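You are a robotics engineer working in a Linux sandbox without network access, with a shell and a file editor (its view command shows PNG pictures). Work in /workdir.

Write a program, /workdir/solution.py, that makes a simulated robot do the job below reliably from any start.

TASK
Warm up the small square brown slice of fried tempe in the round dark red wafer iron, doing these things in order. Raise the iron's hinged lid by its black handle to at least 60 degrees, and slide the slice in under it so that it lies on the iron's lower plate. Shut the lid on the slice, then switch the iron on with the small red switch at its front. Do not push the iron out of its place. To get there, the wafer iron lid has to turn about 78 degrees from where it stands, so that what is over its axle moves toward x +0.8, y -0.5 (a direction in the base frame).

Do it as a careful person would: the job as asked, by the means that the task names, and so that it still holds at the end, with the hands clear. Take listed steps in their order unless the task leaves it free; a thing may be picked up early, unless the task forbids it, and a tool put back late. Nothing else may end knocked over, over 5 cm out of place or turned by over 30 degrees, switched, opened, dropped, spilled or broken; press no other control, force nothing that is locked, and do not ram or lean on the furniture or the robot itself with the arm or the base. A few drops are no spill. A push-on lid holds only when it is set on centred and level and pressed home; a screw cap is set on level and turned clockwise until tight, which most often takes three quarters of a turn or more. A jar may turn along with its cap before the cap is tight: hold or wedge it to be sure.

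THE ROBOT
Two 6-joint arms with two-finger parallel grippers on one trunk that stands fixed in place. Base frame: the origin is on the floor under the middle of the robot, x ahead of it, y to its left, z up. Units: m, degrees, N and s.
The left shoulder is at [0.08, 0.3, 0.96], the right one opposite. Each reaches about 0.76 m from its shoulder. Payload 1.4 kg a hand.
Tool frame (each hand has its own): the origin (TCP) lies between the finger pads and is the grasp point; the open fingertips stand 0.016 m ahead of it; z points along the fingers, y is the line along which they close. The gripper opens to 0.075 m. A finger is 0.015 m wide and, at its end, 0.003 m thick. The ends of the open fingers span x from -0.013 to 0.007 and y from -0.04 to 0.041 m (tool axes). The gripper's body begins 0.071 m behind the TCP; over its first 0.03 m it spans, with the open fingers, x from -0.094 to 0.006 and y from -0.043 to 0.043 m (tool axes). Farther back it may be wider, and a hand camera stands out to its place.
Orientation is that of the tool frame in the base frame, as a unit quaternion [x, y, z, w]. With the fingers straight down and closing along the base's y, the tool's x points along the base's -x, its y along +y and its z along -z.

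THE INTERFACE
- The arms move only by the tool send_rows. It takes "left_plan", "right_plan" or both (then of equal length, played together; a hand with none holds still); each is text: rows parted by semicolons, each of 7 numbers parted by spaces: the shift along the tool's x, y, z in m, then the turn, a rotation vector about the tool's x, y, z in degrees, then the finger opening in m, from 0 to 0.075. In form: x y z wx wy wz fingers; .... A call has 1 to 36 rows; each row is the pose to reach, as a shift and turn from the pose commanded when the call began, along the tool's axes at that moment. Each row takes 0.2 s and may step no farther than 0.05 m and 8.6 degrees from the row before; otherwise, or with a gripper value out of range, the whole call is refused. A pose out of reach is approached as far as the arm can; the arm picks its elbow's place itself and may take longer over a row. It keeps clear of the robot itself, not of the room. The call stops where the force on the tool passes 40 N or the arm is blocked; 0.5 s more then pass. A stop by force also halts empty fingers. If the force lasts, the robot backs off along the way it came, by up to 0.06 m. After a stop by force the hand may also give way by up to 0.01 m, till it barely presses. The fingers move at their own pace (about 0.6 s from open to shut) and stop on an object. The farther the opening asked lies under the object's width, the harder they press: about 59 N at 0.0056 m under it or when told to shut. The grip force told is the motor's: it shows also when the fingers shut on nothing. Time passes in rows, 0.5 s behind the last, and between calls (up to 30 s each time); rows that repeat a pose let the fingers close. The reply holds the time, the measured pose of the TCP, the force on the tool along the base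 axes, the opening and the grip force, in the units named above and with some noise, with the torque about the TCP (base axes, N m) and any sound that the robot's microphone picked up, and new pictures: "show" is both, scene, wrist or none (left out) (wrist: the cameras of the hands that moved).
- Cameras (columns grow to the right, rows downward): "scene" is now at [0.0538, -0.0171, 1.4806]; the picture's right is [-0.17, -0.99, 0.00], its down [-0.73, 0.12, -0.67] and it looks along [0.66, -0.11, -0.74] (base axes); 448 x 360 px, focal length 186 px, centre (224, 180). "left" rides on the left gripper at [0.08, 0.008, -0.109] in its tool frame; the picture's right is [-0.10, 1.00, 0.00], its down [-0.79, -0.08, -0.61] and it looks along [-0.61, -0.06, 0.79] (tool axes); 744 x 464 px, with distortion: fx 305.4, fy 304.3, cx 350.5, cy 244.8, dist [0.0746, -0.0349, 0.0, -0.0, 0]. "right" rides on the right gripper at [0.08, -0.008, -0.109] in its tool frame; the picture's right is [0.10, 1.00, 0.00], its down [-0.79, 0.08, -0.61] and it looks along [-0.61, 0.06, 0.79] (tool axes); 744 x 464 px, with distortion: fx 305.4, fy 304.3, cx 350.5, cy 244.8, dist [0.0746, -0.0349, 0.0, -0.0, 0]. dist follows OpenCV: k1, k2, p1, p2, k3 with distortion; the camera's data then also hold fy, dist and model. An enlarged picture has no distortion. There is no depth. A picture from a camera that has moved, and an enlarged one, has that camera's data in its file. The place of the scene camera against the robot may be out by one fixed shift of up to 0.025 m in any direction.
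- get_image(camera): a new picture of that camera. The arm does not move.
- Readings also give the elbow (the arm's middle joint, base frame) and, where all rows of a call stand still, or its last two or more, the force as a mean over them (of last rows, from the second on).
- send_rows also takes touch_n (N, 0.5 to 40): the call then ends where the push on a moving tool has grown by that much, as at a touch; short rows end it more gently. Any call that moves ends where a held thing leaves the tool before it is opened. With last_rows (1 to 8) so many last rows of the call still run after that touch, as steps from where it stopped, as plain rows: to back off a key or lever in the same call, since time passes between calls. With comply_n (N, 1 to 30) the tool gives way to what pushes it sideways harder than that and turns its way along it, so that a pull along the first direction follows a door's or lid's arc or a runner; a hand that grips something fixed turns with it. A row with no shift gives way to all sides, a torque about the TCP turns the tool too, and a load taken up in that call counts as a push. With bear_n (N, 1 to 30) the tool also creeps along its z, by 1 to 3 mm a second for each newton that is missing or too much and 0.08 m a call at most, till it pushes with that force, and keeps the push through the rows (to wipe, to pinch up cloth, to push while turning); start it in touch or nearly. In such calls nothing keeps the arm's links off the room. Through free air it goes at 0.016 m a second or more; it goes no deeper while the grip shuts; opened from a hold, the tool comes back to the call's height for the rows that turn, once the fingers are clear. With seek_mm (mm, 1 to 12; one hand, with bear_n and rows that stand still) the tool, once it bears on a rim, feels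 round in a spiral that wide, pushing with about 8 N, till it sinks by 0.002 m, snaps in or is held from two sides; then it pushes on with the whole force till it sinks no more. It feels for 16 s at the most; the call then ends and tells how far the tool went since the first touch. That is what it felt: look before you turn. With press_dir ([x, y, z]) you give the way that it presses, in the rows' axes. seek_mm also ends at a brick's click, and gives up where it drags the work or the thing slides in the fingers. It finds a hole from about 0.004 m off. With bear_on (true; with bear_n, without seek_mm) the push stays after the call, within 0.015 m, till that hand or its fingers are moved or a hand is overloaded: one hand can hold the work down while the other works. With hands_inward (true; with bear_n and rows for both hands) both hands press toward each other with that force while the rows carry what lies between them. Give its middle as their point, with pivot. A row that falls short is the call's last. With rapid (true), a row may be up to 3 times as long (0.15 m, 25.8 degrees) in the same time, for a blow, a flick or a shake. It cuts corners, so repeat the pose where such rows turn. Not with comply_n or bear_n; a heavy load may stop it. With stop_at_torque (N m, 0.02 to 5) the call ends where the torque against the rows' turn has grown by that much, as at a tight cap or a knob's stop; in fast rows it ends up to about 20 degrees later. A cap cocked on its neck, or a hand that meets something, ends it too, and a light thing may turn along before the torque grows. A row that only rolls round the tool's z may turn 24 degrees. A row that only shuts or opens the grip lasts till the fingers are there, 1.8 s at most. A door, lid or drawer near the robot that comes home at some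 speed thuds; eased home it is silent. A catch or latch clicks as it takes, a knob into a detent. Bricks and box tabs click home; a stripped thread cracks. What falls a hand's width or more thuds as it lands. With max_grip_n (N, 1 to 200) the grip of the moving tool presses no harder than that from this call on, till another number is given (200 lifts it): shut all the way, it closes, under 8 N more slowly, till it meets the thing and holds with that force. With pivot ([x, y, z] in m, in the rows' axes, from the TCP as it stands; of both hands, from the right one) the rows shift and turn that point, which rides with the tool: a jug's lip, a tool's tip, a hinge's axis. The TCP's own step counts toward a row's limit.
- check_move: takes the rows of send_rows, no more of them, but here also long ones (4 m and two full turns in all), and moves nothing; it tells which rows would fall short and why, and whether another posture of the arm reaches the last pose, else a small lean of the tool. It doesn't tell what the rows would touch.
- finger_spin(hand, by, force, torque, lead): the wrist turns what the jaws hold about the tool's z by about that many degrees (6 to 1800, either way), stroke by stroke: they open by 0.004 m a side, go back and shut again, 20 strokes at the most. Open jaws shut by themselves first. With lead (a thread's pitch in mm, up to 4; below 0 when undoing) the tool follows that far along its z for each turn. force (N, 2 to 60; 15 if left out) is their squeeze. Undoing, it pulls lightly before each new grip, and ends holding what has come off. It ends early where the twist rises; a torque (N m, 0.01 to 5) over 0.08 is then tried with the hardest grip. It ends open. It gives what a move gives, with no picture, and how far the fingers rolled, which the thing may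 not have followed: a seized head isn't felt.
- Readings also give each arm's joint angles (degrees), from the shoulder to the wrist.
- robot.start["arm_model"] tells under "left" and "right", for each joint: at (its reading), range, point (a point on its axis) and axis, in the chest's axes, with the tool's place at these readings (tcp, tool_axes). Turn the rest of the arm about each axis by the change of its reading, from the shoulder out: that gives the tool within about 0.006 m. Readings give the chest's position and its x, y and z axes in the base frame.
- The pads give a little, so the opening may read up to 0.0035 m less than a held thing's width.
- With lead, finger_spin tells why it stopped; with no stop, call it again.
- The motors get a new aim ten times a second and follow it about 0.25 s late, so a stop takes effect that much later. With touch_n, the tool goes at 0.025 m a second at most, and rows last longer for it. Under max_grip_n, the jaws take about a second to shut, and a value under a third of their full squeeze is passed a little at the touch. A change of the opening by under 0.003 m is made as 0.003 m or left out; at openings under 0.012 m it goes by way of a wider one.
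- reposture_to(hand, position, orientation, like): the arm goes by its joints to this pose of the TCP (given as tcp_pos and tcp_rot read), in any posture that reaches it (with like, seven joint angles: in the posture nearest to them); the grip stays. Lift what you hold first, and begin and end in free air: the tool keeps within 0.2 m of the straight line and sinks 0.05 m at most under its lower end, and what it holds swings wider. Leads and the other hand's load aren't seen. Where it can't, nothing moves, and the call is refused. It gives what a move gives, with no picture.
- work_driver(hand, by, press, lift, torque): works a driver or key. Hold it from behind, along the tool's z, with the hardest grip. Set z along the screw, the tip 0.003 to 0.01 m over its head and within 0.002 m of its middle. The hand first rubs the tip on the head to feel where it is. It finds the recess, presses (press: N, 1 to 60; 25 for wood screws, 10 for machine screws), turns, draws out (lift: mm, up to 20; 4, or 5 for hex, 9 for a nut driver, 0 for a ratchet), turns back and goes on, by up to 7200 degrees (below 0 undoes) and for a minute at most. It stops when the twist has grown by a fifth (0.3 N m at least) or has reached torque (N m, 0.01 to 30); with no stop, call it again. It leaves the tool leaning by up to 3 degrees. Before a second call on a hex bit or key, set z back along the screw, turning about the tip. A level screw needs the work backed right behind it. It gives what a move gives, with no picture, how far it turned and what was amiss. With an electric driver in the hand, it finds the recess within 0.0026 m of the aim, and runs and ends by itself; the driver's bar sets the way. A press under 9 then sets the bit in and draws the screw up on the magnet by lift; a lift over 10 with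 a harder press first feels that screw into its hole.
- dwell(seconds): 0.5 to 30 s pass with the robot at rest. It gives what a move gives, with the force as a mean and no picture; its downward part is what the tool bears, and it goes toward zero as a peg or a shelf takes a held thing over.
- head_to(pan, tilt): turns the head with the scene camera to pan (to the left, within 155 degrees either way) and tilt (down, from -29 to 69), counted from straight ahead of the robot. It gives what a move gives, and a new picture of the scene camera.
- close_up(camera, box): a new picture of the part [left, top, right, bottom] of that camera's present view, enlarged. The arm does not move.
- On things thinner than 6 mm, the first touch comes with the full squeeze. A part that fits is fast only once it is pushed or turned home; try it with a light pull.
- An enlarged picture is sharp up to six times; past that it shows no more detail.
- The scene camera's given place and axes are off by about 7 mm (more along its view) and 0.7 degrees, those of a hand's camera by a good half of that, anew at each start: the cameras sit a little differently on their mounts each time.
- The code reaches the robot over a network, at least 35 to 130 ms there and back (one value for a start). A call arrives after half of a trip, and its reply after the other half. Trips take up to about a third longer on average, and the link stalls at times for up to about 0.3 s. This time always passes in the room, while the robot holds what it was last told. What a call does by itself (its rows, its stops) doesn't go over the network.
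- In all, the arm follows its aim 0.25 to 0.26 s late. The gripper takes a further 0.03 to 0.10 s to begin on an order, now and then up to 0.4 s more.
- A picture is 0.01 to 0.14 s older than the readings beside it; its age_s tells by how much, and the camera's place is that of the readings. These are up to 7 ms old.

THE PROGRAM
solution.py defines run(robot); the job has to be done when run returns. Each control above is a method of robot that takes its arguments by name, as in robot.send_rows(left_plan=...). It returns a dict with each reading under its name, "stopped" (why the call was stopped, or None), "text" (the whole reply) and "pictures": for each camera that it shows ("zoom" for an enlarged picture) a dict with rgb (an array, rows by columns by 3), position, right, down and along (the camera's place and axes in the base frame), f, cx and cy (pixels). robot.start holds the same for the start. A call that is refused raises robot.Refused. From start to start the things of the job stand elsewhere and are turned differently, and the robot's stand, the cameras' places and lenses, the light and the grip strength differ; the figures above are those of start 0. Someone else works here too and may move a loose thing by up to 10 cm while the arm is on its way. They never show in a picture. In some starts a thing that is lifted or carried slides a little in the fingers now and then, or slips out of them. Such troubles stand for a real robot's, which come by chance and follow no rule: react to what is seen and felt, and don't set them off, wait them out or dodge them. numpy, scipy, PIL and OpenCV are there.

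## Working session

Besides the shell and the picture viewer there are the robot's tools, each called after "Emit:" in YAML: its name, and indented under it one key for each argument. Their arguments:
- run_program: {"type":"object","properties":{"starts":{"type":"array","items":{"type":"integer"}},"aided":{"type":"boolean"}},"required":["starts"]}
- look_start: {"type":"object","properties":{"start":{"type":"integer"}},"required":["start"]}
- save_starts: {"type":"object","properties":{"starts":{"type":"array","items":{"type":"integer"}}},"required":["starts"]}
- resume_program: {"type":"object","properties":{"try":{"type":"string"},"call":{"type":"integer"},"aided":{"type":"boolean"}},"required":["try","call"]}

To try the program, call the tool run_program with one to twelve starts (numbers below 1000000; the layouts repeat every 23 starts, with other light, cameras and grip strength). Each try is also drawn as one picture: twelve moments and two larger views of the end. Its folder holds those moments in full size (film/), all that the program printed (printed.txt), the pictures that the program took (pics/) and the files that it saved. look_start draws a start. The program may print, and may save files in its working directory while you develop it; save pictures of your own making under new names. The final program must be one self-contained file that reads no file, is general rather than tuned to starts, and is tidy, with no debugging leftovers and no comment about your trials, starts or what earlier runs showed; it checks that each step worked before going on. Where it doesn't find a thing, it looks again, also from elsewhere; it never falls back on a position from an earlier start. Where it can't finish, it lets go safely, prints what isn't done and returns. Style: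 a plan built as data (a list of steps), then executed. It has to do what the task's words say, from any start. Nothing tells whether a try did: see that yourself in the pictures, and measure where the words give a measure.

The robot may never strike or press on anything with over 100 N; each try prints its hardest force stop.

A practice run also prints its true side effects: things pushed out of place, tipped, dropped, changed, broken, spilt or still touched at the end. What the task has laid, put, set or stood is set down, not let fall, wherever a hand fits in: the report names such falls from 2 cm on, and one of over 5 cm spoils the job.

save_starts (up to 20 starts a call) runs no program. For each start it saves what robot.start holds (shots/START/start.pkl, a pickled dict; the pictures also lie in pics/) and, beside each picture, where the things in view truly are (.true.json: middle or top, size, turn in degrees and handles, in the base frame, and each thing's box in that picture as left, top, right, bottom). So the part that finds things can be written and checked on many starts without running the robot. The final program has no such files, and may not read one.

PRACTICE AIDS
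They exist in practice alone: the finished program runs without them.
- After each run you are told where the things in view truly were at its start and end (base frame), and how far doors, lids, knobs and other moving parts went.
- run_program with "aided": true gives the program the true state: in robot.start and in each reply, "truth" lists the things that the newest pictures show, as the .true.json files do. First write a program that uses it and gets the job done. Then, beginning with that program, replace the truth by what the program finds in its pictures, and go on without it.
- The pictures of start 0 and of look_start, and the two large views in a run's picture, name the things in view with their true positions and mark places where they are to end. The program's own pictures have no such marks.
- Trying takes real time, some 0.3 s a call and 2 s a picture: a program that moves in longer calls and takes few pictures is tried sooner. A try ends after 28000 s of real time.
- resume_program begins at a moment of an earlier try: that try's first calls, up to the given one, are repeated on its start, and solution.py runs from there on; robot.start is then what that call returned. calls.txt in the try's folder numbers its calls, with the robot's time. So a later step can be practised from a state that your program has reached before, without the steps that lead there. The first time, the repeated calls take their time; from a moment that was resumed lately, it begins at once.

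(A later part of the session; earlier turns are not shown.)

```bash
cd /workdir/dev; cat p2_vision.py
```

```text
# -------------------------------------------------------------------- vision

class View:
    """A picture with its camera; `hidden` are solids known to stand before the lens."""

    def __init__(self, picture, offset=(0, 0, 0), hidden=()):
        self.rgb = cv2.GaussianBlur(picture["rgb"].astype(np.float32), (0, 0), 0.9)
        self.size = np.array(self.rgb.shape[1::-1])
        u, _, vt = np.linalg.svd(np.array([picture[k] for k in ("right", "down", "along")]).T)
        self.axes = u @ vt
        self.eye = np.asarray(picture["position"]) + offset
        self.focal = np.array([picture["f"], picture.get("fy", picture["f"])])
        self.centre = np.array([picture["cx"], picture["cy"]]) - 0.5
        self.bend = picture.get("dist", (0, 0))[:2]
        self.hidden = list(hidden)
        self.light = self.rgb.sum(2)
        self.red = self.rgb[..., 0] + self.rgb[..., 2] - 2 * self.rgb[..., 1]

    def _stretch(self, flat):
        r2 = np.minimum((flat * flat).sum(-1, keepdims=True), 2.3)
        return 1 + self.bend[0] * r2 + self.bend[1] * r2 * r2

    def project(self, points):
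        local = (np.asarray(points) - self.eye) @ self.axes
        flat = local[..., :2] / np.maximum(local[..., 2:], 1e-4)
        return flat * self._stretch(flat) * self.focal + self.centre

    def rays(self, pixels):
        flat = bent = (np.atleast_2d(pixels) - self.centre) / self.focal
        for _ in range(4):
            flat = bent / self._stretch(flat)
        return unit(np.c_[flat, np.ones(len(flat))]) @ self.axes.T

    def inside(self, pixels, margin=4):
        return ((pixels >= margin) & (pixels < self.size - 1 - margin)).all(-1)

    def red_mask(self):
        """From -1 (not the iron's red) to 1 (surely)."""
        return np.clip((self.red / (self.light + 30) - 0.2) / 0.08, -1, 1)

    def box_round(self, point, radius):
        """The box for a close-up that shows `radius` all round a point."""
        half = radius * self.focal[0] / norm(point - self.eye) * self.size / self.size[1]
        half = np.clip(half, self.size / 12, self.size / 2 - 1)
        middle = np.clip(self.project(point), half, self.size - half)
        return [int(round(v)) for v in (*(middle - half), *(middle + half))]


def sample(image, pixels):
    return map_coordinates(image, np.moveaxis(pixels[..., ::-1], -1, 0), order=1, mode="nearest")


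def peak(values, index):
    """The top of each row's hill near `index`, as a fractional index, and its height."""
    rows, last = np.arange(len(values)), values.shape[1] - 2
    for _ in range(4):
        index = np.clip(index, 1, last)
        near = np.stack([values[rows, index + k] for k in (-1, 0, 1)])
        top = index + np.clip((near[0] - near[2]) / np.minimum(2 * (near[0] - 2 * near[1] + near[2]), -1e-6), -1, 1)
        index = index + near.argmax(0) - 1
    return top, near[1]


def camera_offset(view, tool, opening):
    """Where a hand's camera truly sits (tool axes), told by the fingertips in its picture."""
    points, ahead, sides = [], [], []
    for side in (-1, 1):
        line = (FINGERTIP + (0, opening / 2, 0)) * (1, side, 1)
        for start, end, count in zip(line, line[1:], (8, 5, 2, 14)):
            points += [start + (end - start) * t for t in (np.arange(count) + 0.5) / count]
            ahead += [(end - start) * 0.01] * count
            sides += [side] * count
    points = np.array(points)

    def pixels(offset):
        return view.project(apply(tool, points - offset))

    along = unit(pixels(-np.array(ahead)) - pixels(0))
    outward = along[:, ::-1] * (1, -1) * np.array(sides)[:, None]
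    shade = np.log(view.light + 30)
    grid = np.mgrid[-0.016:0.0161:0.001, -0.014:0.0141:0.001, -0.021:0.0211:0.003].reshape(3, -1).T
    tried = pixels(grid[:, None])
    rise = sample(shade, tried + 1.5 * outward) - sample(shade, tried - 1.5 * outward)
    offset = grid[np.clip(rise, -0.1, 0.3).sum(1).argmax()]
    for reach in (4, 3, 2):
        steps = np.arange(-reach - 1, reach + 1.1, 0.5)
        profile = sample(view.light, pixels(offset)[:, None] + steps[:, None] * outward[:, None])
        rise = profile[:, 4:] - profile[:, :-4]
        top, height = peak(rise, rise.argmax(1))
        found = pixels(offset) + (steps[2] + top * 0.5)[:, None] * outward
        clear = height > 12
        fit = least_squares(lambda x: np.r_[((pixels(x) - found) * outward).sum(1) * clear, x / 0.01],
                            offset, loss="cauchy", f_scale=0.5, x_scale=0.001)
        offset = fit.x
    agree = (np.abs(fit.fun[:-3]) < 0.7) & clear
    return offset, agree.reshape(2, -1).mean(1).min()


Sighting = namedtuple("Sighting", "frame lid share count")
NEAR_SEARCH, FAR_SEARCH = (16, 10, 6, 4, 3), (28, 20, 14, 10, 6, 4, 3)


def solids_in(view, frame, lid):
    """All that the view is known to hold, the colour of each, and the eye, in the iron's frame."""
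    solids = iron_parts(lid) + [moved(solid, inv(frame)) for solid in view.hidden]
    return solids, np.array([solid.colour for solid in solids] + [DARK]), apply(inv(frame), view.eye)


def red_borders(view, frame, lid):
    """Where the model's red borders on other colours: points, their solids, and the ways out of red."""
    solids, colours, eye = solids_in(view, frame, lid)
    borders = []
    for index, solid in enumerate(solids):
        if solid.colour == UNKNOWN:
            continue
        points, outward, along = outline(solid, eye)
        within, _ = cast(solids, eye, points - 0.0015 * outward - eye)
        beyond, depth = cast(solids, eye, points + 0.0015 * outward - eye)
        pixels = view.project(apply(frame, points))
        keep = (within == index) & (colours[beyond] == 1 - solid.colour) & (depth > 0.985) & view.inside(pixels)
        normal = unit(view.project(apply(frame, points + 1e-4 * along)) - pixels)[:, ::-1] * (1, -1)
        out = np.sign(((view.project(apply(frame, points + 1e-4 * outward)) - pixels) * normal).sum(1))
        normal *= out[:, None] * (1 if solid.colour == RED else -1)
        borders.append((points[keep], np.full(keep.sum(), index), normal[keep]))
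    return [np.concatenate(column) for column in zip(*borders)]


def find_borders(view, pixels, normals, reach):
    """Looks along each normal for where red ends; gives the places and which were found."""
    steps = np.arange(-reach - 2, reach + 2.1, 0.5)
    lines = pixels[:, None] + steps[:, None] * normals[:, None]
    sideways = normals[:, None, ::-1] * (1.5, -1.5)
    red, light = (np.mean([sample(image, lines + k * sideways) for k in (-1, 0, 1)], 0)
                  for image in (view.red, view.light))
    drop = red[:, :-6] - red[:, 6:]
    hue = np.maximum(red / (light + 30), 0)
    sure = np.clip((hue[:, :-6] - hue[:, 6:]) / 0.12, 0, 1)
    best = (np.sqrt(np.maximum(drop, 0)) * sure * np.exp(-0.35 * (steps[3:-3] / reach) ** 2)).argmax(1)
    top, height = peak(drop, best)
    found = (height > 5) & (sure[np.arange(len(best)), best] > 0.4)
    return pixels + (steps[3] + top * 0.5)[:, None] * normals, found


def fit_iron(view, frame, lid, about, doubt, reaches=NEAR_SEARCH):
    """Bends the iron's pose and lid angle onto the picture's red borders.

    `doubt` tells how far the given pose may be off: shift, tilt, turn and lid angle.
    """
    first, scale = frame, np.r_[[doubt[0]] * 3, np.radians([doubt[1], doubt[1], doubt[2], doubt[3]])]
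    first_lid, x = lid, np.zeros(7)
    for reach in reaches:
        points, solid, normals = red_borders(view, frame, lid)
        if len(points) < 20:
            return Sighting(first, first_lid, 0.0, 0)
        places, found = find_borders(view, view.project(apply(frame, points)), normals, reach)
        on_lid, shut = solid < len(LID), apply(inv(lid_pose(lid)), points)

        def misfit(x):
            swung = apply(lid_pose(first_lid + np.degrees(x[6])), shut)
            pixels = view.project(apply(twist(x, about) @ first, np.where(on_lid[:, None], swung, points)))
            return ((pixels - places) * normals).sum(1)[found]

        def cost(x):
            soft = max(0.7, reach / 5)
            error = misfit(x) / soft
            return np.r_[np.sign(error) * np.sqrt(np.log1p(error * error)), 2 * x / scale]

        x = least_squares(cost, x, x_scale=scale, max_nfev=15).x
        frame, lid = twist(x, about) @ first, first_lid + np.degrees(x[6])
    millimetre = 0.001 * view.focal[0] / norm(apply(frame, points[found]) - view.eye, axis=1)
    count = int((np.abs(misfit(x)) < np.maximum(1.5, millimetre)).sum())
    return Sighting(frame, lid, count / len(points), count)


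def slide_iron(view, frame, lid, reach, cell=5):
    """Slides the model's red patch over the picture; gives the best score and pose."""
    cells = view.size // cell
    pad = reach // cell
    grid = np.stack(np.meshgrid(*(np.arange(-pad, n + pad) for n in cells)), -1)
    solids, colours, eye = solids_in(view, frame, lid)
    rays = view.rays(((grid + 0.5) * cell - 0.5).reshape(-1, 2)) @ frame[:3, :3]
    seen = colours[cast(solids[:len(solids) - len(view.hidden)], eye, rays)[0]].reshape(grid.shape[:2])
    covered = cast(solids[len(solids) - len(view.hidden):], eye, rays)[0].reshape(grid.shape[:2]) >= 0
    patch = (seen == RED).astype(np.float32)
    patch -= (cv2.dilate(patch, np.ones((7, 7))) > 0) & (seen == DARK)
    mask = cv2.resize(view.red_mask()[:cells[1] * cell, :cells[0] * cell], tuple(cells), interpolation=cv2.INTER_AREA)
    mask[covered[pad:-pad, pad:-pad]] = 0
    scores = cv2.matchTemplate(patch, np.maximum(mask, -0.5).astype(np.float32), cv2.TM_CCORR)
    row, column = np.unravel_index(scores.argmax(), scores.shape)
    middle = apply(frame, (0, 0, PLATE_HEIGHT))
    ray = view.rays(view.project(middle) + (pad - np.array([column, row])) * cell)[0]
    return scores.max(), shift(*(view.eye + ray * norm(middle - view.eye) - middle)) @ frame


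def red_blobs(view):
    """Guesses of the iron's place from the picture's larger red patches, the largest first."""
    count, labels, stats, middles = cv2.connectedComponentsWithStats((view.red_mask() > 0).astype(np.uint8))
    guesses = []
    for index in 1 + np.argsort(-stats[1:count, cv2.CC_STAT_AREA])[:3]:
        rays = view.rays(np.argwhere(labels == index)[:, ::-1])
        ahead = view.rays(middles[index])[0]
        width = np.ptp(rays @ unit(np.cross(ahead, (0, 0, 1))))
        if 0.12 < width < 0.7:
            guesses.append(view.eye + ahead * 2 * IRON_RADIUS / width)
    return guesses


def search_iron(view, lid):
    """The upright iron in a close picture of it, with its front on the robot's side."""
    guesses = red_blobs(view)
    if not guesses:
        return Sighting(np.eye(4), lid, 0.0, 0)
    place = shift(*guesses[0]) @ shift(z=-0.07)
    tried = sorted((slide_iron(view, place @ turn("z", yaw), lid, 60, 6) for yaw in range(-90, 91, 10)),
                   key=lambda result: -result[0])
    return max((fit_iron(view, frame, lid, frame[:3, 3], (0.05, 0.7, 15, 10 if lid else 1)) for _, frame in tried[:3]),
               key=lambda sighting: sighting.share * sighting.count)


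def extent(pixels):
    """How far the pixels reach in each direction of the compass."""
    return (pixels @ COMPASS.T).max(0)


def switch_is_on(view, frame):
    """Which way the rocker is tipped, told by its outline; None if it is not plain to see."""
    shapes = [view.project(apply(frame, rocker(tilt).corners)) for tilt in (-SWITCH_TILT, SWITCH_TILT)]
    _, labels, _, middles = cv2.connectedComponentsWithStats((view.red_mask() > 0).astype(np.uint8))
    patch = labels == norm(middles - shapes[0].mean(0), axis=1).argmin()
    seen = extent(np.argwhere(patch)[:, ::-1])
    slack = np.c_[COMPASS, np.ones(len(COMPASS))]
    off, on = (norm(error - slack @ np.linalg.lstsq(slack, error, rcond=None)[0])
               for error in (extent(shape) - seen for shape in shapes))
    return None if min(off, on) > 0.8 * max(off, on) else bool(on < off)


def golden(rgb):
    """How golden each pixel is; grey, white and the iron's red count for little."""
    return np.maximum(np.minimum(rgb[..., 0] - rgb[..., 2], 3 * (rgb[..., 1] - rgb[..., 2])), 0)


def mottled(rgb):
    """Whether these pixels are patchy golden brown and pale, like the slice."""
    warmth = (rgb[:, 0] - rgb[:, 2]) / (rgb[:, 0] + rgb[:, 2] + 1)
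    low, high = np.percentile(warmth, (12, 88))
    return high > 0.22 and high - low > 0.1


def spot_slices(view, frame, height, cell=0.002, span=0.45):
    """Middles (iron frame) of slice-like patches, taken to lie at `height`."""
    axis = np.arange(-span, span, cell)
    points = np.stack([*np.meshgrid(axis, axis), np.full((len(axis),) * 2, height)], -1)
    pixels = view.project(apply(frame, points)).astype(np.float32)
    plan = cv2.remap(view.rgb, pixels[..., 0], pixels[..., 1], cv2.INTER_LINEAR, borderMode=cv2.BORDER_REPLICATE)
    gold = golden(plan)
    mask = (gold > 1.7 * cv2.medianBlur(gold.astype(np.uint8), 45) + 12) & view.inside(pixels, 0)
    mask = cv2.morphologyEx(mask.astype(np.uint8), cv2.MORPH_CLOSE, np.ones((3, 3)))
    mask = cv2.morphologyEx(mask, cv2.MORPH_OPEN, np.ones((5, 5)))
    count, labels, stats, _ = cv2.connectedComponentsWithStats(mask)
    sizes = stats[:, cv2.CC_STAT_AREA] * cell ** 2 / (SLICE_SIZE[0] * SLICE_SIZE[1])
    return [points[labels == index].mean(0) for index in range(1, count)
            if 0.35 < sizes[index] < 4 and mottled(plan[labels == index])]


def slice_pixels(view, centre, radius):
    """The pixels of the golden patch near `centre`, which is about `radius` in size, or None."""
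    rows, columns = np.indices(view.light.shape)
    away = np.hypot(columns - centre[0], rows - centre[1]) / radius
    gold, ring = golden(view.rgb), (away > 1.1) & (away < 1.8)
    if (away < 0.6).sum() < 20:
        return None
    ground, top = np.median(gold[ring]), np.percentile(gold[away < 1.1], 92)
    mask = ((gold > ground + 0.35 * (top - ground)) & (away < 2)).astype(np.uint8)
    mask = cv2.morphologyEx(mask, cv2.MORPH_OPEN, np.ones((3, 3)))
    reach = np.ones((2 * int(radius / 14) + 1,) * 2)
    count, labels = cv2.connectedComponents(cv2.dilate(mask, reach))
    if count < 2 or top < 1.5 * ground + 15:
        return None
    near = labels == np.bincount(labels[labels > 0], (2.2 - away)[labels > 0]).argmax()
    green = view.rgb[..., 1]
    pale = green > max((np.median(green[ring]) + np.percentile(green[near], 85)) / 2, np.percentile(green[ring], 90))
    patch = near & ((mask > 0) | pale)
    pixels = np.argwhere(patch)[:, ::-1]
    return pixels if len(pixels) > 30 and view.inside(pixels, 1).all() and mottled(view.rgb[patch]) else None


Lying = namedtuple("Lying", "middle yaw misfit")


def fit_slice(view, frame, middle, doubt):
    """How the slice lies (iron frame), from its outline near `middle`; None if it is not there.

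    `doubt` tells how far `middle` may be off, sideways and in height.
    """
    radius = 0.025 * view.focal[0] / norm(apply(frame, middle) - view.eye)
    pixels = slice_pixels(view, view.project(apply(frame, middle)), radius)
    if pixels is None:
        return None
    seen = extent(pixels)

    def cost(x):
        corners = apply(frame @ shift(*x[:3]) @ turn("z", x[3]), SLICE)
        millimetres = (extent(view.project(corners)) - seen) / radius * 25
        return np.r_[millimetres, 2 * (x[:3] - middle) / (doubt[0], doubt[0], doubt[1])]

    fit = min((least_squares(cost, np.r_[middle, yaw], x_scale=(0.005, 0.005, 0.005, 10), loss="soft_l1", max_nfev=30)
               for yaw in range(0, 180, 45)), key=lambda result: result.cost)
    misfit = np.sqrt(np.mean(fit.fun[:-3] ** 2))
    return Lying(fit.x[:3], fit.x[3], misfit) if misfit < 2.5 else None


def find_slices(view, frame, height=HALF_THICKNESS):
    """The slices in a picture, on the counter or on the iron, the best fitting first."""
    eye, found = apply(inv(frame), view.eye), []
    for spot in spot_slices(view, frame, height):
        on_counter, on_iron = (eye + (spot - eye) * (level + HALF_THICKNESS - eye[2]) / (spot - eye)[2]
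                               for level in (0.0, PLATE_HEIGHT))
        covered = cast(BASE, eye, (on_counter - eye)[None])[1][0] < 1
        middle = on_iron if covered else on_counter
        lying = fit_slice(view, frame, middle, (0.03, 0.003))
        if lying:
            found.append(lying._replace(middle=middle))
    return sorted(found, key=lambda lying: lying.misfit)
```

```bash
cd /workdir/dev; cat p3_arm.py; cat dbg.py; cat lg.sh
```

```text
# ---------------------------------------------------------------------- arms

WIDE = 0.075
JOINT_MARGIN = np.array([[3, 3], [3, 3], [26, 3], [3, 3], [6, 6], [5, 5]])


class Joints:
    """An arm's chain of joints, to tell which poses it can reach with room to spare."""

    def __init__(self, start, side):
        model = start["arm_model"][side]
        moving = [i for i, (low, high) in enumerate(model["range"]) if high > low]
        chest = pose(np.array(start["chest axes"]).T, start["chest position"])
        self.angles = np.array(model["at"])[moving]
        self.limits = np.array(model["range"])[moving] + JOINT_MARGIN * (1, -1)
        self.pivots = apply(chest, np.array(model["point"])[moving])
        self.axes = unit(np.array(model["axis"])[moving] @ chest[:3, :3].T)
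        self.tool = chest @ pose(np.array(model["tool_axes"]).T, model["tcp"])
        self.shoulder = self.pivots[0]

    def nearest(self, target):
        """The target itself if it is in reach, else the reachable pose next to it."""
        angles = self.angles.copy()
        angles[0] += bearing(target[:3, 3] - self.shoulder) * np.sign(self.axes[0, 2])
        for _ in range(30):
            chain, placed = np.eye(4), []
            for pivot, axis, angle in zip(self.pivots, self.axes, np.radians(angles - self.angles)):
                placed.append((apply(chain, pivot), chain[:3, :3] @ axis))
                chain = chain @ twist(np.r_[0, 0, 0, axis * angle], pivot)
            tool = chain @ self.tool
            error = np.r_[(target - tool)[:3, 3],
                          0.1 * Rotation.from_matrix(target[:3, :3] @ tool[:3, :3].T).as_rotvec()]
            if norm(error) < 0.0005:
                return target
            jacobian = np.array([np.r_[np.cross(axis, tool[:3, 3] - pivot), 0.1 * axis] for pivot, axis in placed]).T
            pull = jacobian.T @ error
            jacobian[:, np.where(pull < 0, angles <= self.limits[:, 0], angles >= self.limits[:, 1])] = 0
            step = np.linalg.solve(jacobian.T @ jacobian + 1e-4 * np.eye(6), jacobian.T @ error)
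            angles = np.clip(angles + np.clip(np.degrees(step), -15, 15), *self.limits.T)
        return tool

    def reach(self, target):
        return self.nearest(target) is target


class Arm:
    """One arm with its gripper and camera."""

    def __init__(self, robot, side):
        self.robot, self.side, self.reply = robot, side, robot.start
        self.joints = Joints(robot.start, side)
        self.command = self.tool
        self.opening = WIDE
        self.least_gap = None        # set while the fingers are shut on something
        self.offset = np.zeros(3)    # of the camera from its given place, in tool axes
        self.frame = None            # the iron's pose in this arm's readings

    @property
    def tool(self):
        return pose(Rotation.from_quat(self.reply[self.side + "_tcp_rot"]).as_matrix(),
                    self.reply[self.side + "_tcp_pos"])

    @property
    def gap(self):
        return self.reply[self.side + "_opening"]

    @property
    def holding(self):
        return self.least_gap is not None and self.gap > self.least_gap

    @property
    def lag(self):
        """The shift by which the command now stands beyond the tool."""
        return shift(*(self.command - self.tool)[:3, 3])

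    def near_body(self, forward, height, heading, pitch):
        """A pose `forward` of the shoulder and `height` above it."""
        return tool_pose(self.joints.shoulder + (forward, 0, height), heading, pitch)

    def _send(self, rows, **options):
        """One call of send_rows; tells why it ended early, if it did."""
        plan = []
        for target in rows:
            local = inv(self.command) @ target
            row = (*local[:3, 3], *Rotation.from_matrix(local[:3, :3]).as_rotvec(degrees=True), self.opening)
            plan.append(" ".join(f"{value:.5f}" for value in row))
        self.reply = self.robot.send_rows(**{self.side + "_plan": "; ".join(plan)}, **options)
        why = self.reply["stopped"] or ("out of reach" if "out of reach" in self.reply["text"] else None)
        self.command = self.tool if why else rows[-1]
        return why

    def _close(self, **options):
        """Keeps the hand still until the closing fingers have come to rest."""
        for _ in range(6):
            before = self.gap
            self._send([self.command] * 3, **options)
            if abs(self.gap - before) < 0.0006:
                break

    def move(self, *poses, opening=None, step=0.035, hold=1, **options):
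        """Goes through the poses on straight lines, `step` a row, and rests `hold` rows."""
        self.opening = self.opening if opening is None else opening
        path = [self.command]
        for target in poses:
            path += between(path[-1], target, step)
        path = [self.joints.nearest(target) for target in path[1:]] or path
        path += path[-1:] * hold
        while path:
            rows, batch = [self.command], path[:18]
            for target in batch:
                rows += between(rows[-1], target, 0.045, 8.0)
            why = self._send(rows[1:], **options)
            done = len(batch)
            if why and "left the tool" in why and self.least_gap:
                done = 1 + int(np.argmin([distance(target, self.tool) for target in batch]))
                self._close()
            elif why:
                raise Failed(f"the {self.side} arm fell short: {why}")
            if self.least_gap and not self.holding:
                raise Failed(f"the {self.side} hand lost its hold")
            path = path[done:]

    def grip(self, force, least_gap, most_gap):
        """Shuts the fingers on a thing that leaves them between the two gaps."""
        self.opening = 0.0
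        self._close(max_grip_n=force)
        if not least_gap < self.gap < most_gap:
            raise Failed(f"the {self.side} hand missed its hold")
        self.least_gap = least_gap

    def release(self, opening):
        self.least_gap = None
        self.move(opening=opening, hold=2)

    def look(self, *poses, **options):
        """Moves, comes to rest and takes a picture."""
        self.move(*poses, hold=2, **options)
        picture = self.robot.get_image(camera=self.side)["pictures"][self.side]
        hand = [moved(solid, self.tool) for solid in hand_parts(max(self.gap, 0))]
        return View(picture, self.tool[:3, :3] @ self.offset, hand)

    def withdraw(self):
        """Backs out along the fingers, rises, and comes to rest near the body."""
        rest = self.near_body(0.30, 0.14, 0, 45)
        if distance(rest, self.command) > 0.1:
            back = self.command @ shift(z=-0.07)
            self.move(back, step=0.02, hold=0)
            self.move(shift(z=max(rest[2, 3] - 0.06 - back[2, 3], 0)) @ back, rest)




# ===================== development logging (not part of the program) =====================
import pickle as _pickle, time as _time, traceback as _tb
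np.set_printoptions(precision=1, suppress=True, linewidth=220)
_TEXT = []; _print = print
def _log(*a): _TEXT.append(' '.join(str(x) for x in a))
def print(*a):
    _log('!!', *a)
    if not str(a[0]).startswith('Done'): _print(*a)
_LOG = []; _FITS = []; _STATE = {}
class _Spy:
    def __init__(s, r):
        s._r = r; s.start = r.start; s.Refused = r.Refused; s.n = 0; s._truth(r.start)
    def _truth(s, rep):
        for t in rep.get('truth', []) or []: _STATE[t['name']] = t
    def __getattr__(s, name):
        def call(**k):
            rep = getattr(s._r, name)(**k); s.n += 1; s._truth(rep); _STATE['n'] = s.n
            _LOG.append((s.n, name, k, {a: b for a, b in rep.items() if a != 'pictures'}))
            extra = [f'{a}: {b}' for a, b in rep.items() if a not in s.start and a not in ('pictures', 'truth') and 'joints allow' not in a and 'times' not in a and 'mean force' not in a and 'stopped in' not in a]
            if name == 'send_rows':
                h = 'left' if 'left_plan' in k else 'right'
                tr = ''
                if 'wafer iron lid' in _STATE: tr = ' |lid %s sw %s sl %s' % (_STATE['wafer iron lid']['now'], _STATE.get('wafer iron switch', {}).get('now'), _STATE.get('fried tempe slice', {}).get('centre')) + _iron_moved()
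                _log('#%d t%.1f %s n%d' % (s.n, rep['t'], h[0], k[h + '_plan'].count(';') + 1), rep[h + '_tcp_pos'], 'F', rep[h + '_ft_force'], 'o', rep[h + '_opening'], rep[h + '_gripper_force'], 'q', np.round(rep[h + '_joint angles']).astype(int)[[0, 1, 3, 4, 5, 6]], rep['stopped'] or '', *extra, tr)
            elif extra and name != 'get_image': _log('#%d' % s.n, name, *extra)
            return rep
        return call
def _iron_moved():
    t = _STATE.get('electric wafer iron'); now = np.r_[np.array(t['centre']) * 1000, t['yaw']]
    d = now - _STATE.setdefault('first', now); last = _STATE.get('last', d * 0); _STATE['last'] = d
    return ' IRON %s' % d.round().astype(int) if np.abs(d - last).max() > 0.5 else ''
def _true_frame():
    l = _STATE.get('wafer iron lid')
    if not l: return None
    p = np.array(l['pivot']); c = np.array(_STATE['electric wafer iron']['centre'])
    return shift(p[0], p[1], 0.868) @ turn('z', bearing(p - c)) @ shift(-0.112)
def _wrap(cls, name, after):
    f = getattr(cls, name)
    def g(*a, **k):
        r = f(*a, **k); after(r, *a, **k); return r
    setattr(cls, name, g)
_View_init = View.__init__
def _vi(s, picture, *a, **k):
    _View_init(s, picture, *a, **k); s.src = (picture, a, k); s.n = _STATE.get('n', 0)
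View.__init__ = _vi
def _spyfn(name, show):
    f = globals()[name]
    def g(view, *a, **k):
        r = f(view, *a, **k); _FITS.append((name, view.n, view.src, a, k, r, dict(_STATE))); show(r, view, *a, **k); return r
    globals()[name] = g
def _show_iron(r, view, frame, lid, about, *a, **k):
    T = _true_frame(); s = ''
    if T is not None:
        E = T @ inv(r.frame); s = 'true-read rot %s pos %s' % (Rotation.from_matrix(E[:3, :3]).as_rotvec(degrees=True), (apply(E, about) - about) * 1000)
    _log('    iron@%d share %.2f n %d lid %.1f tcp %s moved %s' % (view.n, r.share, r.count, r.lid, apply(inv(r.frame), about) * 1000, (apply(inv(r.frame), about) - apply(inv(frame), about)) * 1000), s)
def _show_slice(r, view, frame, middle, *a, **k):
    T = _true_frame(); s = ''
    if T is not None and r and 'fried tempe slice' in _STATE:
        t = _STATE['fried tempe slice']; s = 'err %s yaw %.0f' % ((r[0] - apply(inv(T), t['centre'])) * 1000, wrap(r[1] + bearing(T[:, 0]) - t['yaw'], 180))
    _log('    slice@%d' % view.n, middle * 1000, '->', (r[0] * 1000, round(r[1]), *[round(float(x), 2) for x in r[2:]]) if r else None, s)
_spyfn('fit_iron', _show_iron); _spyfn('fit_slice', _show_slice)
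_spyfn('camera_offset', lambda r, view, *a: _log('    offset@%d' % view.n, r[0] * 1000, '%.2f' % r[1]))
_spyfn('switch_is_on', lambda r, view, *a: _log('    switch@%d' % view.n, r))
_spyfn('spot_slices', lambda r, view, *a, **k: None)
for _n in [n for n in vars(Job) if not n.startswith('_') and callable(getattr(Job, n))]:
    if _n in globals().get('_QUIET', ('head_close_up', 'head_views', 'handle_pose', 'outward', 'swing', 'note_iron', 'track_iron', 'track_slice', 'over_slice', 'reply_sound', 'choose_place', 'sight_iron')): continue
    def _mk(f, n):
        def g(*a, **k):
            r = f(*a, **k); _log('<', n, '' if r is None else r); return r
        return g
    setattr(Job, _n, _mk(getattr(Job, _n), _n))
PLAN = [st._replace(action=getattr(Job, st.action.__name__), check=st.check and getattr(Job, st.check.__name__)) for st in PLAN]
_run = run
def run(robot):
    try: _run(_Spy(robot))
    except Exception: print(_tb.format_exc())
    finally:
        open('log.txt', 'w').write('\n'.join(_TEXT) + '\n')
        seen = {}
        fits = [(n, i, seen.setdefault(id(src[0]), ({a: b for a, b in src[0].items()}, tuple(list(map(tuple, x)) if isinstance(x, list) else x for x in src[1]), src[2])), a, k, tuple(r) if isinstance(r, tuple) else r, st) for n, i, src, a, k, r, st in _FITS]
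        _pickle.dump((_LOG, fits), open('log.pkl', 'wb'))
#!/bin/bash
# lg.sh run_dir from_pattern to_pattern
sed -n "/$2/,/$3/p" /workdir/runs/$1/log.txt | sed 's/true-read rot/R/; s/stopped in row \([0-9]*\).*left the tool[^|]*/LEFT@\1 /; s/, / /g; s/  */ /g' | cut -c1-${4:-170}
```

```bash
cd /workdir/dev; cat p4_job.py
```

```text
# ----------------------------------------------------------------------- job

LID_OPEN, LID_ENOUGH, LID_SHUT = 77.0, 66.0, 3.0
HANDLE_FORCE, HANDLE_GAPS, HANDLE_OPENING = 7.0, (0.008, 0.034), 0.05
SLICE_FORCE, SLICE_GAPS = 3.5, (0.022, 0.052)
PICK_PITCH = 46.0
CARRY_HEIGHT = 0.09


def on_plate(middle):
    return norm(middle[:2]) < PLATE_RADIUS - norm(SLICE_SIZE[:2]) / 2 and middle[2] > PLATE_HEIGHT


class Job:
    """What is known of the scene, and the steps that change it."""

    def __init__(self, robot):
        self.robot = robot
        self.left, self.right = Arm(robot, "left"), Arm(robot, "right")
        self.scene = View(robot.start["pictures"]["scene"])
        self.frame = None       # the iron's pose as the head sees it
        self.lid = 0.0
        self.slice = None       # its middle in the iron's frame, where it was last seen
        self.picked_at = None   # the left hand's pose when it took the slice
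        self.switched_on = False

    # -- looking with the head

    def head_close_up(self, point, radius):
        reply = self.robot.close_up(camera="scene", box=self.scene.box_round(point, radius))
        return View(reply["pictures"]["zoom"])

    def head_views(self):
        """The head's present view, then views with the head turned elsewhere."""
        pan, tilt = self.robot.start["head pan, tilt"]
        for aside, down in ((0, 0), (25, 0), (-25, 0), (0, -18), (0, 14)):
            reply = self.robot.head_to(pan=pan + aside, tilt=min(tilt + down, 68))
            self.scene = View(reply["pictures"]["scene"])
            yield self.scene

    def note_iron(self, sighting):
        """Keeps the head's sighting, and shifts what the hands know by as much."""
        for arm in (self.left, self.right):
            arm.frame = sighting.frame if self.frame is None else arm.frame @ inv(self.frame) @ sighting.frame
        self.frame, self.lid = sighting.frame, sighting.lid

    def find_iron(self):
        for view in self.head_views():
            for guess in red_blobs(view):
                close = self.head_close_up(guess, 0.2)
                for lid in sorted({self.lid, 0, 25, 50, 75, 95}, key=lambda angle: abs(angle - self.lid)):
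                    sighting = search_iron(close, lid)
                    if sighting.share > 0.72 and sighting.count > 100:
                        return self.note_iron(sighting)
        raise Failed("the wafer iron is not to be seen")

    def watch_iron(self):
        """Measures the iron's place and its lid's angle anew."""
        view = self.head_close_up(apply(self.frame, (0, 0, 0.1)), 0.2)
        sighting = fit_iron(view, self.frame, self.lid, self.frame[:3, 3], (0.01, 0.3, 3, 15), FAR_SEARCH)
        if sighting.share > 0.65:
            self.note_iron(sighting)
        else:
            self.find_iron()

    def find_slice(self):
        for _ in self.head_views():
            for sideways in (0.1, -0.1, 0.3):
                close = self.head_close_up(apply(self.frame, (-0.08, sideways, 0)), 0.2)
                for lying in find_slices(close, self.frame):
                    self.slice = lying.middle
                    return
        raise Failed("the slice is not to be seen")

    # -- looking with a hand

    def ready_hands(self):
        """Lifts both hands over the counter's height and squares each camera with its fingers."""
        for arm in (self.left, self.right):
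            arm.move(shift(z=0.08) @ arm.command, arm.near_body(0.27, 0.11, 0, 65), opening=WIDE, hold=0)
            for heading, pitch in ((0, 25), (-15, 12), (15, 12), (0, 0)):
                view = arm.look(arm.near_body(0.36, 0.16, heading, pitch))
                offset, agreement = camera_offset(view, arm.tool, arm.gap)
                if agreement > 0.6:
                    arm.offset = arm.offset + offset
                    break

    def sight_iron(self, arm, viewpoint):
        """Finds the iron with a hand's camera from `viewpoint` (iron frame) or from near it."""
        for back, aside in ((0, 0), (0.05, 0), (0.05, 12), (0.05, -12)):
            view = arm.look(arm.frame @ viewpoint @ shift(z=-back) @ turn("x", aside))
            starts = [slide_iron(view, arm.frame @ turn("z", yaw), self.lid, 90)[1] for yaw in (0, -10, 10)]
            best = max((fit_iron(view, start, self.lid, arm.tool[:3, 3], (0.025, 6, 6, 1), FAR_SEARCH)
                        for start in starts), key=lambda sighting: sighting.share * min(sighting.count, 150))
            if best.share > 0.65 and best.count > 100:
                arm.frame = best.frame
                return view
        raise Failed(f"the {arm.side} hand does not see the iron")

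    def track_iron(self, arm, view, lid_doubt=1.0):
        """Refines what a hand knows of the iron; gives the lid's angle, or None if it is lost."""
        for reaches in (NEAR_SEARCH, FAR_SEARCH):
            sighting = fit_iron(view, arm.frame, self.lid, arm.tool[:3, 3], (0.006, 1.5, 1.5, lid_doubt), reaches)
            if sighting.share > 0.55 and sighting.count > 40:
                arm.frame = sighting.frame
                return sighting.lid
        return None

    def home_in(self, arm, target, see, tolerance):
        """Brings the tool to `target()` (iron frame), looking again after each correction."""
        for _ in range(4):
            see(arm.look(arm.lag @ arm.frame @ target(), step=0.008))
            error = np.abs(target() - inv(arm.frame) @ arm.tool)[:3, 3]
            if (error < tolerance).all():
                return
        if (error > 2 * np.array(tolerance)).any():
            raise Failed(f"the {arm.side} hand does not get to its place")

    # -- the lid

    def handle_pose(self, angle, back=0.0):
        """The right hand's hold on the handle with the lid at `angle`, drawn `back` to the side."""
        heading, pitch = np.interp(angle, (0, 70), (78, 90)), np.interp(angle, (0, 35), (13, 0))
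        hold = tool_pose(HANDLE_GRIP, heading, pitch, -90) @ shift(-0.15 * back, 0, -back)
        return self.right.frame @ lid_pose(angle) @ hold

    def take_handle(self):
        arm = self.right
        if distance(arm.tool, self.handle_pose(self.lid)) > 0.04:
            self.sight_iron(arm, tool_pose((-0.138, -0.12, 0.162), 80, 50))
            arm.move(shift(z=0.045) @ self.handle_pose(self.lid, 0.065), opening=HANDLE_OPENING, hold=0)
            self.track_iron(arm, arm.look(self.handle_pose(self.lid, 0.055), step=0.02))
            arm.move(self.handle_pose(self.lid), step=0.015)
        arm.grip(HANDLE_FORCE, *HANDLE_GAPS)

    def swing(self, start, end):
        angles = np.linspace(start, end, int(abs(end - start) / 3) + 2)[1:]
        self.right.move(*(self.handle_pose(angle) for angle in angles))

    def raise_lid(self):
        """Swings the lid up; the open fingers stay round the handle, so that it cannot fall."""
        self.take_handle()
        self.swing(self.lid, LID_OPEN)
        self.lid = LID_OPEN
        self.right.release(HANDLE_OPENING)

    def lid_is_open(self):
        self.watch_iron()
        return self.lid > LID_ENOUGH

    def shut_lid(self):
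        """Swings the lid down and eases it over the last degrees, by eye."""
        arm, aim = self.right, min(self.lid, 8.0)
        self.take_handle()
        self.swing(self.lid, aim)
        self.lid = aim
        for _ in range(5):
            seen = self.track_iron(arm, arm.look(), lid_doubt=6)
            self.lid = self.lid if seen is None else seen
            if self.lid < 2:
                break
            drop = min(self.lid - 0.5, 6)
            self.swing(aim, aim - drop)
            aim, self.lid = aim - drop, self.lid - drop
        self.clear_right()

    def lid_is_shut(self):
        self.watch_iron()
        return self.lid < LID_SHUT

    # -- the slice

    def outward(self, point):
        """The heading (iron frame) from the left shoulder to a point of the iron's frame."""
        return bearing(point - apply(inv(self.left.frame), self.left.joints.shoulder))

    def over_slice(self, heading, pitch, height=0.0, back=0.0):
        """The hand with its fingertips `height` over the slice's underside, drawn `back`."""
        corner = self.slice + (0, 0, height - HALF_THICKNESS)
        return tool_pose(corner, heading, pitch, point=TIP_CORNER) @ shift(z=-back)

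    def choose_grasp(self, yaw):
        """Heading, pitch and opening to take the slice: square to it, in reach and clear of the iron."""
        solids = [solid for solid in iron_parts(self.lid) if solid.corners[:, 2].max() > self.slice[2] + HALF_THICKNESS]
        headings = self.outward(self.slice) + np.arange(-45, 76, 5)
        options = sorted((abs(wrap(heading - yaw, 90)) + 0.25 * abs(heading - headings.mean())
                          + 1.5 * abs(pitch - PICK_PITCH) + 600 * (0.065 - opening), heading, pitch, opening)
                         for heading in headings for pitch in PICK_PITCH + np.array([0, -4, 10])
                         for opening in (0.065, 0.05))
        for room in (0.004, -0.002):
            for _, heading, pitch, opening in options:
                way = [self.over_slice(heading, pitch, 0.002), self.over_slice(heading, pitch, 0.015, 0.06)]
                if all(clearance(hand, opening, solids) > room and self.left.joints.reach(self.left.frame @ hand)
                       for hand in way):
                    return heading, pitch, opening
        raise Failed("the slice lies where the hand cannot take it")

    def track_slice(self, view):
        lying = fit_slice(view, self.left.frame, self.slice, (0.006, 0.004))
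        if lying is None or norm(lying.middle - self.slice) > 0.025:
            raise Failed("the slice is no longer where it was")
        self.slice = lying.middle

    def pick_slice(self):
        arm = self.left
        view = self.sight_iron(arm, self.over_slice(self.outward(self.slice) - 8, 50, 0.01, 0.13))
        seen = [lying for lying in find_slices(view, arm.frame, self.slice[2])
                if norm(lying.middle - self.slice) < 0.15]
        if not seen:
            raise Failed("the left hand does not see the slice")
        self.slice = seen[0].middle
        heading, pitch, opening = self.choose_grasp(seen[0].yaw)
        for height, back in ((0.015, 0.06), (0.012, 0.02)):
            self.track_slice(arm.look(arm.frame @ self.over_slice(heading, pitch, height, back),
                                      opening=opening, step=0.02))
        self.home_in(arm, lambda: self.over_slice(heading, pitch, 0.002), self.track_slice, (0.007, 0.007, 0.0025))
        arm.grip(SLICE_FORCE, *SLICE_GAPS)
        self.picked_at, self.slice = arm.command, None
        arm.move(shift(z=0.02) @ arm.command, step=0.01)

    def choose_place(self):
        """The hand's pose with its fingertips on the plate, as near the middle as it reaches."""
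        arm, heading = self.left, self.outward(np.zeros(3))
        options = sorted((PICK_PITCH - pitch + 500 * short, short, pitch)
                         for short in np.arange(0, 0.0351, 0.005) for pitch in np.arange(PICK_PITCH, 33, -2))
        for _, short, pitch in options:
            hold = tool_pose(apply(turn("z", heading), (-short, 0, PLATE_HEIGHT)), heading, pitch, point=TIP_CORNER)
            if arm.joints.reach(arm.frame @ shift(z=0.02) @ hold):
                break
        return hold

    def overhang(self, view):
        """How far the held slice hangs below the fingertips."""
        arm = self.left
        corner = apply(arm.tool, TIP_CORNER)
        away = norm(corner - view.eye)
        pixels = slice_pixels(view, view.project(corner), 0.025 * view.focal[0] / away)
        if pixels is None:
            return 0.0
        near_side = view.eye + view.rays(pixels) * (away - 0.015)
        return float(np.clip(((corner - near_side) @ arm.frame[:3, 2]).max(), 0, 0.012))

    def place_slice(self):
        arm, hold = self.left, self.choose_place()
        corner = apply(inv(arm.frame) @ arm.command, TIP_CORNER)
        arm.move(arm.frame @ shift(z=max(CARRY_HEIGHT - corner[2], 0)) @ inv(arm.frame) @ arm.command, step=0.02, hold=0)
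        for short, height in ((0.13, CARRY_HEIGHT), (0.02, CARRY_HEIGHT - 0.005), (0.0, PLATE_HEIGHT + 0.018)):
            before = shift(*-short * unit(hold[:2, 2]), height - PLATE_HEIGHT)
            view = arm.look(arm.frame @ before @ hold, step=0.02)
            if self.track_iron(arm, view) is None:
                raise Failed("the left hand has lost sight of the iron")
            hold = self.choose_place()
        hold = shift(z=0.001 + self.overhang(view)) @ hold
        self.home_in(arm, lambda: hold, lambda view: self.track_iron(arm, view), (0.015, 0.015, 0.003))
        arm.release(min(arm.gap + 0.022, WIDE))
        view = arm.look(arm.frame @ shift(z=0.01) @ hold @ shift(z=-0.06), step=0.015)
        self.track_iron(arm, view)
        lying = fit_slice(view, arm.frame, apply(hold, TIP_CORNER), (0.03, 0.004))
        self.slice = lying.middle if lying else None

    def load_slice(self):
        if not self.left.holding:
            self.find_slice()
            if on_plate(self.slice):
                return
            self.pick_slice()
        self.place_slice()
        self.left.withdraw()

    def slice_is_on_plate(self):
        if self.slice is None or not on_plate(self.slice):
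            self.find_slice()
        return on_plate(self.slice)

    # -- the switch

    def switch_on(self):
        """Pushes the rocker's raised half with the shut fingertips, a little at a time, until it clicks."""
        arm = self.left

        def before(back, height=0.0):
            return tool_pose(SWITCH_TOUCH + (0, 0, height), -5, 18, 90, TIP_MIDDLE) @ shift(z=-back)

        def see(view):
            if self.track_iron(arm, view) is None:
                raise Failed("the left hand has lost sight of the iron")
            return switch_is_on(view, arm.frame)

        arm.move(arm.frame @ before(0.08, 0.06), opening=0.0, max_grip_n=20, hold=0)
        self.sight_iron(arm, before(0.065, 0.015))
        self.switched_on = see(arm.look(arm.frame @ before(0.035), step=0.015))
        if not self.switched_on:
            self.home_in(arm, lambda: before(0.011), see, (0.004, 0.003, 0.0018))
            lag, clicked = arm.lag, False
            for depth in np.arange(-0.002, 0.0161, 0.002):
                arm.move(lag @ arm.frame @ before(-depth), step=0.004)
                clicked = "click" in (self.reply_sound(arm))
                astray = apply(inv(arm.frame) @ arm.tool, TIP_MIDDLE) - SWITCH_TOUCH
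                if clicked or (np.abs(astray) > (0.01, 0.009, 0.006)).any():
                    break
            seen = see(arm.look(arm.command @ shift(z=-0.04 - depth), step=0.015))
            self.switched_on = clicked if seen is None else seen
        arm.withdraw()

    def reply_sound(self, arm):
        return str(arm.reply.get("heard", ""))

    def iron_is_on(self):
        return self.switched_on and self.lid_is_shut()

    # -- letting go

    def clear_right(self):
        self.right.release(HANDLE_OPENING)
        self.right.withdraw()

    def clear_left(self):
        """Takes the left hand out of the way; a slice that it holds stays in it."""
        arm = self.left
        if not arm.holding:
            arm.release(max(arm.opening, min(arm.gap + 0.022, WIDE)))
        arm.withdraw()

    def put_slice_back(self):
        arm = self.left
        if arm.holding:
            arm.withdraw()
            arm.move(shift(z=0.1) @ self.picked_at, hold=0)
            arm.move(self.picked_at, step=0.015)
            arm.release(0.065)


# ---------------------------------------------------------------------- plan

Step = namedtuple("Step", "aim action check recovery tries")

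PLAN = [
    Step("find the wafer iron", Job.find_iron, None, [], 1),
    Step("find the slice", Job.find_slice, None, [], 1),
    Step("get the hands ready", Job.ready_hands, None, [], 2),
    Step("raise the lid", Job.raise_lid, Job.lid_is_open, [Job.clear_right, Job.watch_iron], 4),
    Step("lay the slice on the plate", Job.load_slice, Job.slice_is_on_plate, [Job.clear_left, Job.watch_iron], 8),
    Step("shut the lid", Job.shut_lid, Job.lid_is_shut, [Job.clear_right, Job.watch_iron], 3),
    Step("switch the iron on", Job.switch_on, Job.iron_is_on, [Job.clear_left, Job.watch_iron], 4),
]
LET_GO = [Job.put_slice_back, Job.clear_left, Job.clear_right]


def attempt(job, action):
    """Runs one action or check, and tells whether it went well."""
    try:
        return action(job) is not False
    except (Failed, job.robot.Refused) as trouble:
        print(f"  {trouble}")
        return False


def carry_out(job, step):
    for _ in range(step.tries):
        if attempt(job, step.action) and (step.check is None or attempt(job, lambda job: bool(step.check(job)))):
            return True
        for action in step.recovery:
            attempt(job, action)
    return False


def run(robot):
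    job = Job(robot)
    for index, step in enumerate(PLAN):
        if not carry_out(job, step):
            for action in LET_GO:
                attempt(job, action)
            print("Not done: " + "; ".join(rest.aim for rest in PLAN[index:]) + ".")
            return
        print(f"Done: {step.aim}.")
```

```bash
cd /workdir/dev; ls ../runs; ./lg.sh 012_start19 '< ready_hands' '< lid_is_open' | grep -v get_image; echo ......; ./lg.sh 012_start19 '< slice_is_on_plate' '< lid_is_shut' | grep -v get_image | tail -30
```

```text
003_start18
004_start0
005_start0
006_start0
007_start0
007_start1
007_start10
007_start11
007_start2
007_start3
007_start4
007_start5
007_start6
007_start7
007_start8
007_start9
008_start0
009_start0
010_start0
011_start0
012_start12
012_start19
< ready_hands 
!! Done: get the hands ready.
#11 t15.3 r n10 [0.3432 -0.1945 1.0417] F [-2.6 0.1 -1.8] o 0.075 0.0 q [ 13 -17 110 50 71 -25] |lid -0.0 sw -12.0 sl [0.515 0.024 0.874]
 iron@12 share 0.92 n 216 lid -0.2 tcp [-143.7 -105.8 161.6] moved [17.5 3.5 2.9] R [0.4 5.2 1.7] pos [ 1.1 -5.5 -12.1]
 iron@12 share 0.92 n 217 lid -0.2 tcp [-143.5 -106.1 161.7] moved [ 3.4 25.2 1.4] R [0.4 5.2 1.8] pos [ 1.1 -5.9 -12. ]
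 iron@12 share 0.93 n 218 lid -0.2 tcp [-144. -105.4 161.5] moved [ 41.7 -34.7 2.4] R [0.4 5.2 1.5] pos [ 1.1 -5. -12.2]
#13 t19.8 r n15 [0.3548 -0.1555 1.0259] F [-1.1 1.0 3.3] o 0.0499 0.0 q [ 27 -38 167 -29 77 -96] |lid -0.0 sw -12.0 sl [0.515 0.024 0.874]
#14 t21.4 r n5 [0.3651 -0.1499 0.9805] F [-0.5 -0.6 2.8] o 0.0499 0.1 q [ 27 -20 172 -52 77 -96] |lid -0.0 sw -12.0 sl [0.515 0.024 0.874]
 iron@15 share 0.25 n 32 lid -0.4 tcp [-146.8 -51.7 92.1] moved [11.3 7.8 -6.8] R [-1.1 4.2 -0.2] pos [ 8. -4.3 -20.4]
 iron@15 share 0.82 n 96 lid -0.1 tcp [-143.4 -45.9 85.6] moved [ 14.7 13.6 -13.4] R [-2.8 5.1 2.8] pos [ 14.1 -1.5 -26.9]
#16 t23.6 r n4 [0.3889 -0.1253 0.982] F [-1.8 -2.0 1.4] o 0.0499 0.1 q [ 31 -7 167 -62 81 -93] |lid -0.0 sw -12.0 sl [0.515 0.024 0.874]
#17 t27.1 r n3 [0.39 -0.1248 0.9806] F [-0.3 -2.0 0.4] o 0.0226 6.6 q [ 31 -6 167 -63 81 -93] |lid -0.0 sw -12.0 sl [0.515 0.024 0.874]
#18 t28.3 r n3 [0.39 -0.1248 0.9806] F [-1.6 -1.0 -0.1] o 0.0226 6.0 q [ 31 -6 167 -63 81 -93] |lid -0.0 sw -12.0 sl [0.515 0.024 0.874]
< take_handle 
#19 t32.7 r n18 [0.4591 -0.1974 1.1675] F [1.8 4.4 -3.6] o 0.0177 7.2 q [ -2 -16 124 -20 38 -36] |lid 50.3 sw -12.0 sl [0.515 0.024 0.874]
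#20 t35.1 r n9 [0.5341 -0.2558 1.2106] F [-2.6 4.4 -6.4] o 0.018 8.1 q [-13 6 96 -22 25 -5] |lid 74.5 sw -12.0 sl [0.515 0.024 0.874]
#21 t36.5 r n3 [0.5343 -0.2636 1.2135] F [-3.0 0.3 -4.3] o 0.0499 0.2 q [-14 6 96 -23 25 -4] |lid 74.3 sw -12.0 sl [0.515 0.024 0.874]
< raise_lid 
 iron@22 share 0.93 n 590 lid 73.4 tcp [1.5 1.4 1.3] moved [1.5 1.4 1.3] R [-0.5 0.6 -0.2] pos [ -5.3 -25.6 -11.5]
< watch_iron 
< lid_is_open True
......
< slice_is_on_plate True
!! Done: lay the slice on the plate.
#75 t106.9 r n3 [0.533 -0.2623 1.2228] F [0.0 -0.1 -0.4] o 0.0164 6.3 q [-14 6 95 -23 24 -4] |lid 75.9 sw -12.0 sl [0.515 -0.194 0.931]
#76 t108.1 r n3 [0.533 -0.2623 1.2228] F [1.4 0.9 0.5] o 0.0164 6.5 q [-14 6 95 -23 24 -4] |lid 75.9 sw -12.0 sl [0.515 -0.194 0.931]
< take_handle 
#77 t112.5 r n18 [0.3841 -0.1365 1.0701] F [-5.9 -3.1 3.7] o 0.017 9.7 q [ 18 -30 156 -33 58 -73] |lid 19.9 sw -12.0 sl [0.518 -0.185 0.931]
#78 t114.1 r n5 [0.3755 -0.1208 1.0121] F [-5.9 -1.6 1.5] o 0.018 10.8 q [ 26 -21 164 -46 67 -86] |lid 6.5 sw -12.0 sl [0.52 -0.183 0.931]
#79 t115.3 r n3 [0.3755 -0.1208 1.012] F [-6.7 -2.1 1.3] o 0.018 10.9 q [ 26 -21 164 -46 67 -86] |lid 6.5 sw -12.0 sl [0.52 -0.183 0.931]
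 iron@80 share 0.43 n 45 lid 6.4 tcp [-152.2 -14.1 115.5] moved [-1.4 -7.9 -0. ] R [-4.2 4.6 -4.7] pos [ 22.5 18.9 -28.5]
 iron@80 share 0.43 n 45 lid 6.4 tcp [-152.2 -14. 115.5] moved [-1.4 -7.8 -0. ] R [-4.2 4.6 -4.7] pos [ 22.6 18.9 -28.5]
#81 t117.2 r n4 [0.3735 -0.1177 0.9852] F [-6.2 -2.0 3.1] o 0.0186 7.0 q [ 29 -13 168 -56 72 -91] |lid 0.6 sw -12.0 sl [0.52 -0.183 0.931]
#82 t118.4 r n3 [0.3735 -0.1177 0.9852] F [-6.4 -1.3 3.2] o 0.0186 6.7 q [ 29 -13 168 -56 72 -91] |lid 0.6 sw -12.0 sl [0.52 -0.183 0.931]
 iron@83 share 0.43 n 37 lid 0.3 tcp [-155.1 -14.9 89.9] moved [ 0.3 -7.2 1. ] R [-2.8 5.5 -3. ] pos [ 21.8 17. -27.3]
 iron@83 share 0.44 n 38 lid 0.4 tcp [-155.1 -15.2 90.2] moved [ 0.3 -7.5 1.3] R [-3. 5.5 -3.1] pos [ 21.7 16.8 -27. ]
#84 t120.1 r n2 [0.3752 -0.1172 0.9831] F [-7.1 -2.2 3.7] o 0.0183 5.2 q [ 29 -10 168 -61 73 -92] |lid 0.3 sw -12.0 sl [0.521 -0.183 0.93]
#85 t121.3 r n3 [0.3752 -0.1172 0.9831] F [-6.4 -2.4 3.6] o 0.0183 5.0 q [ 29 -10 168 -61 73 -92] |lid 0.3 sw -12.0 sl [0.521 -0.183 0.93]
 iron@86 share 0.43 n 37 lid 0.3 tcp [-153.9 -11.9 88.6] moved [ 0.5 -5.5 1.9] R [-2.8 5.2 -4. ] pos [ 25. 19.5 -26.5]
 iron@86 share 0.43 n 37 lid 0.2 tcp [-154. -11.7 88.6] moved [ 0.5 -5.2 1.9] R [-2.8 5.2 -4.1] pos [ 25.2 19.8 -26.5]
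#87 t123.4 r n3 [0.3815 -0.1271 0.9821] F [-1.2 -0.4 -1.0] o 0.0502 0.0 q [ 29 -9 168 -62 76 -92] |lid 0.1 sw -12.0 sl [0.521 -0.183 0.93]
#88 t124.9 r n4 [0.3374 -0.1727 1.0007] F [1.7 2.3 0.6] o 0.0502 0.0 q [ 22 -46 172 -23 70 -94] |lid 0.1 sw -12.0 sl [0.521 -0.183 0.93]
#89 t129.2 r n18 [0.3587 -0.2993 1.0567] F [-3.9 1.0 -3.7] o 0.0502 0.0 q [ 0 -24 115 44 90 0] |lid 0.1 sw -12.0 sl [0.521 -0.183 0.93]
#90 t130.0 r n1 [0.3587 -0.2994 1.0567] F [-2.1 0.8 -3.0] o 0.0502 0.1 q [ 0 -24 115 44 90 0] |lid 0.1 sw -12.0 sl [0.521 -0.183 0.93]
< clear_right 
< shut_lid 
 iron@91 share 0.94 n 255 lid -0.4 tcp [ 2.6 -10.7 -1.1] moved [ 2.6 -10.7 -1.1] R [-0.4 0.7 -0.7] pos [ -3.7 -25.8 -12.8]
< watch_iron 
< lid_is_shut True
```

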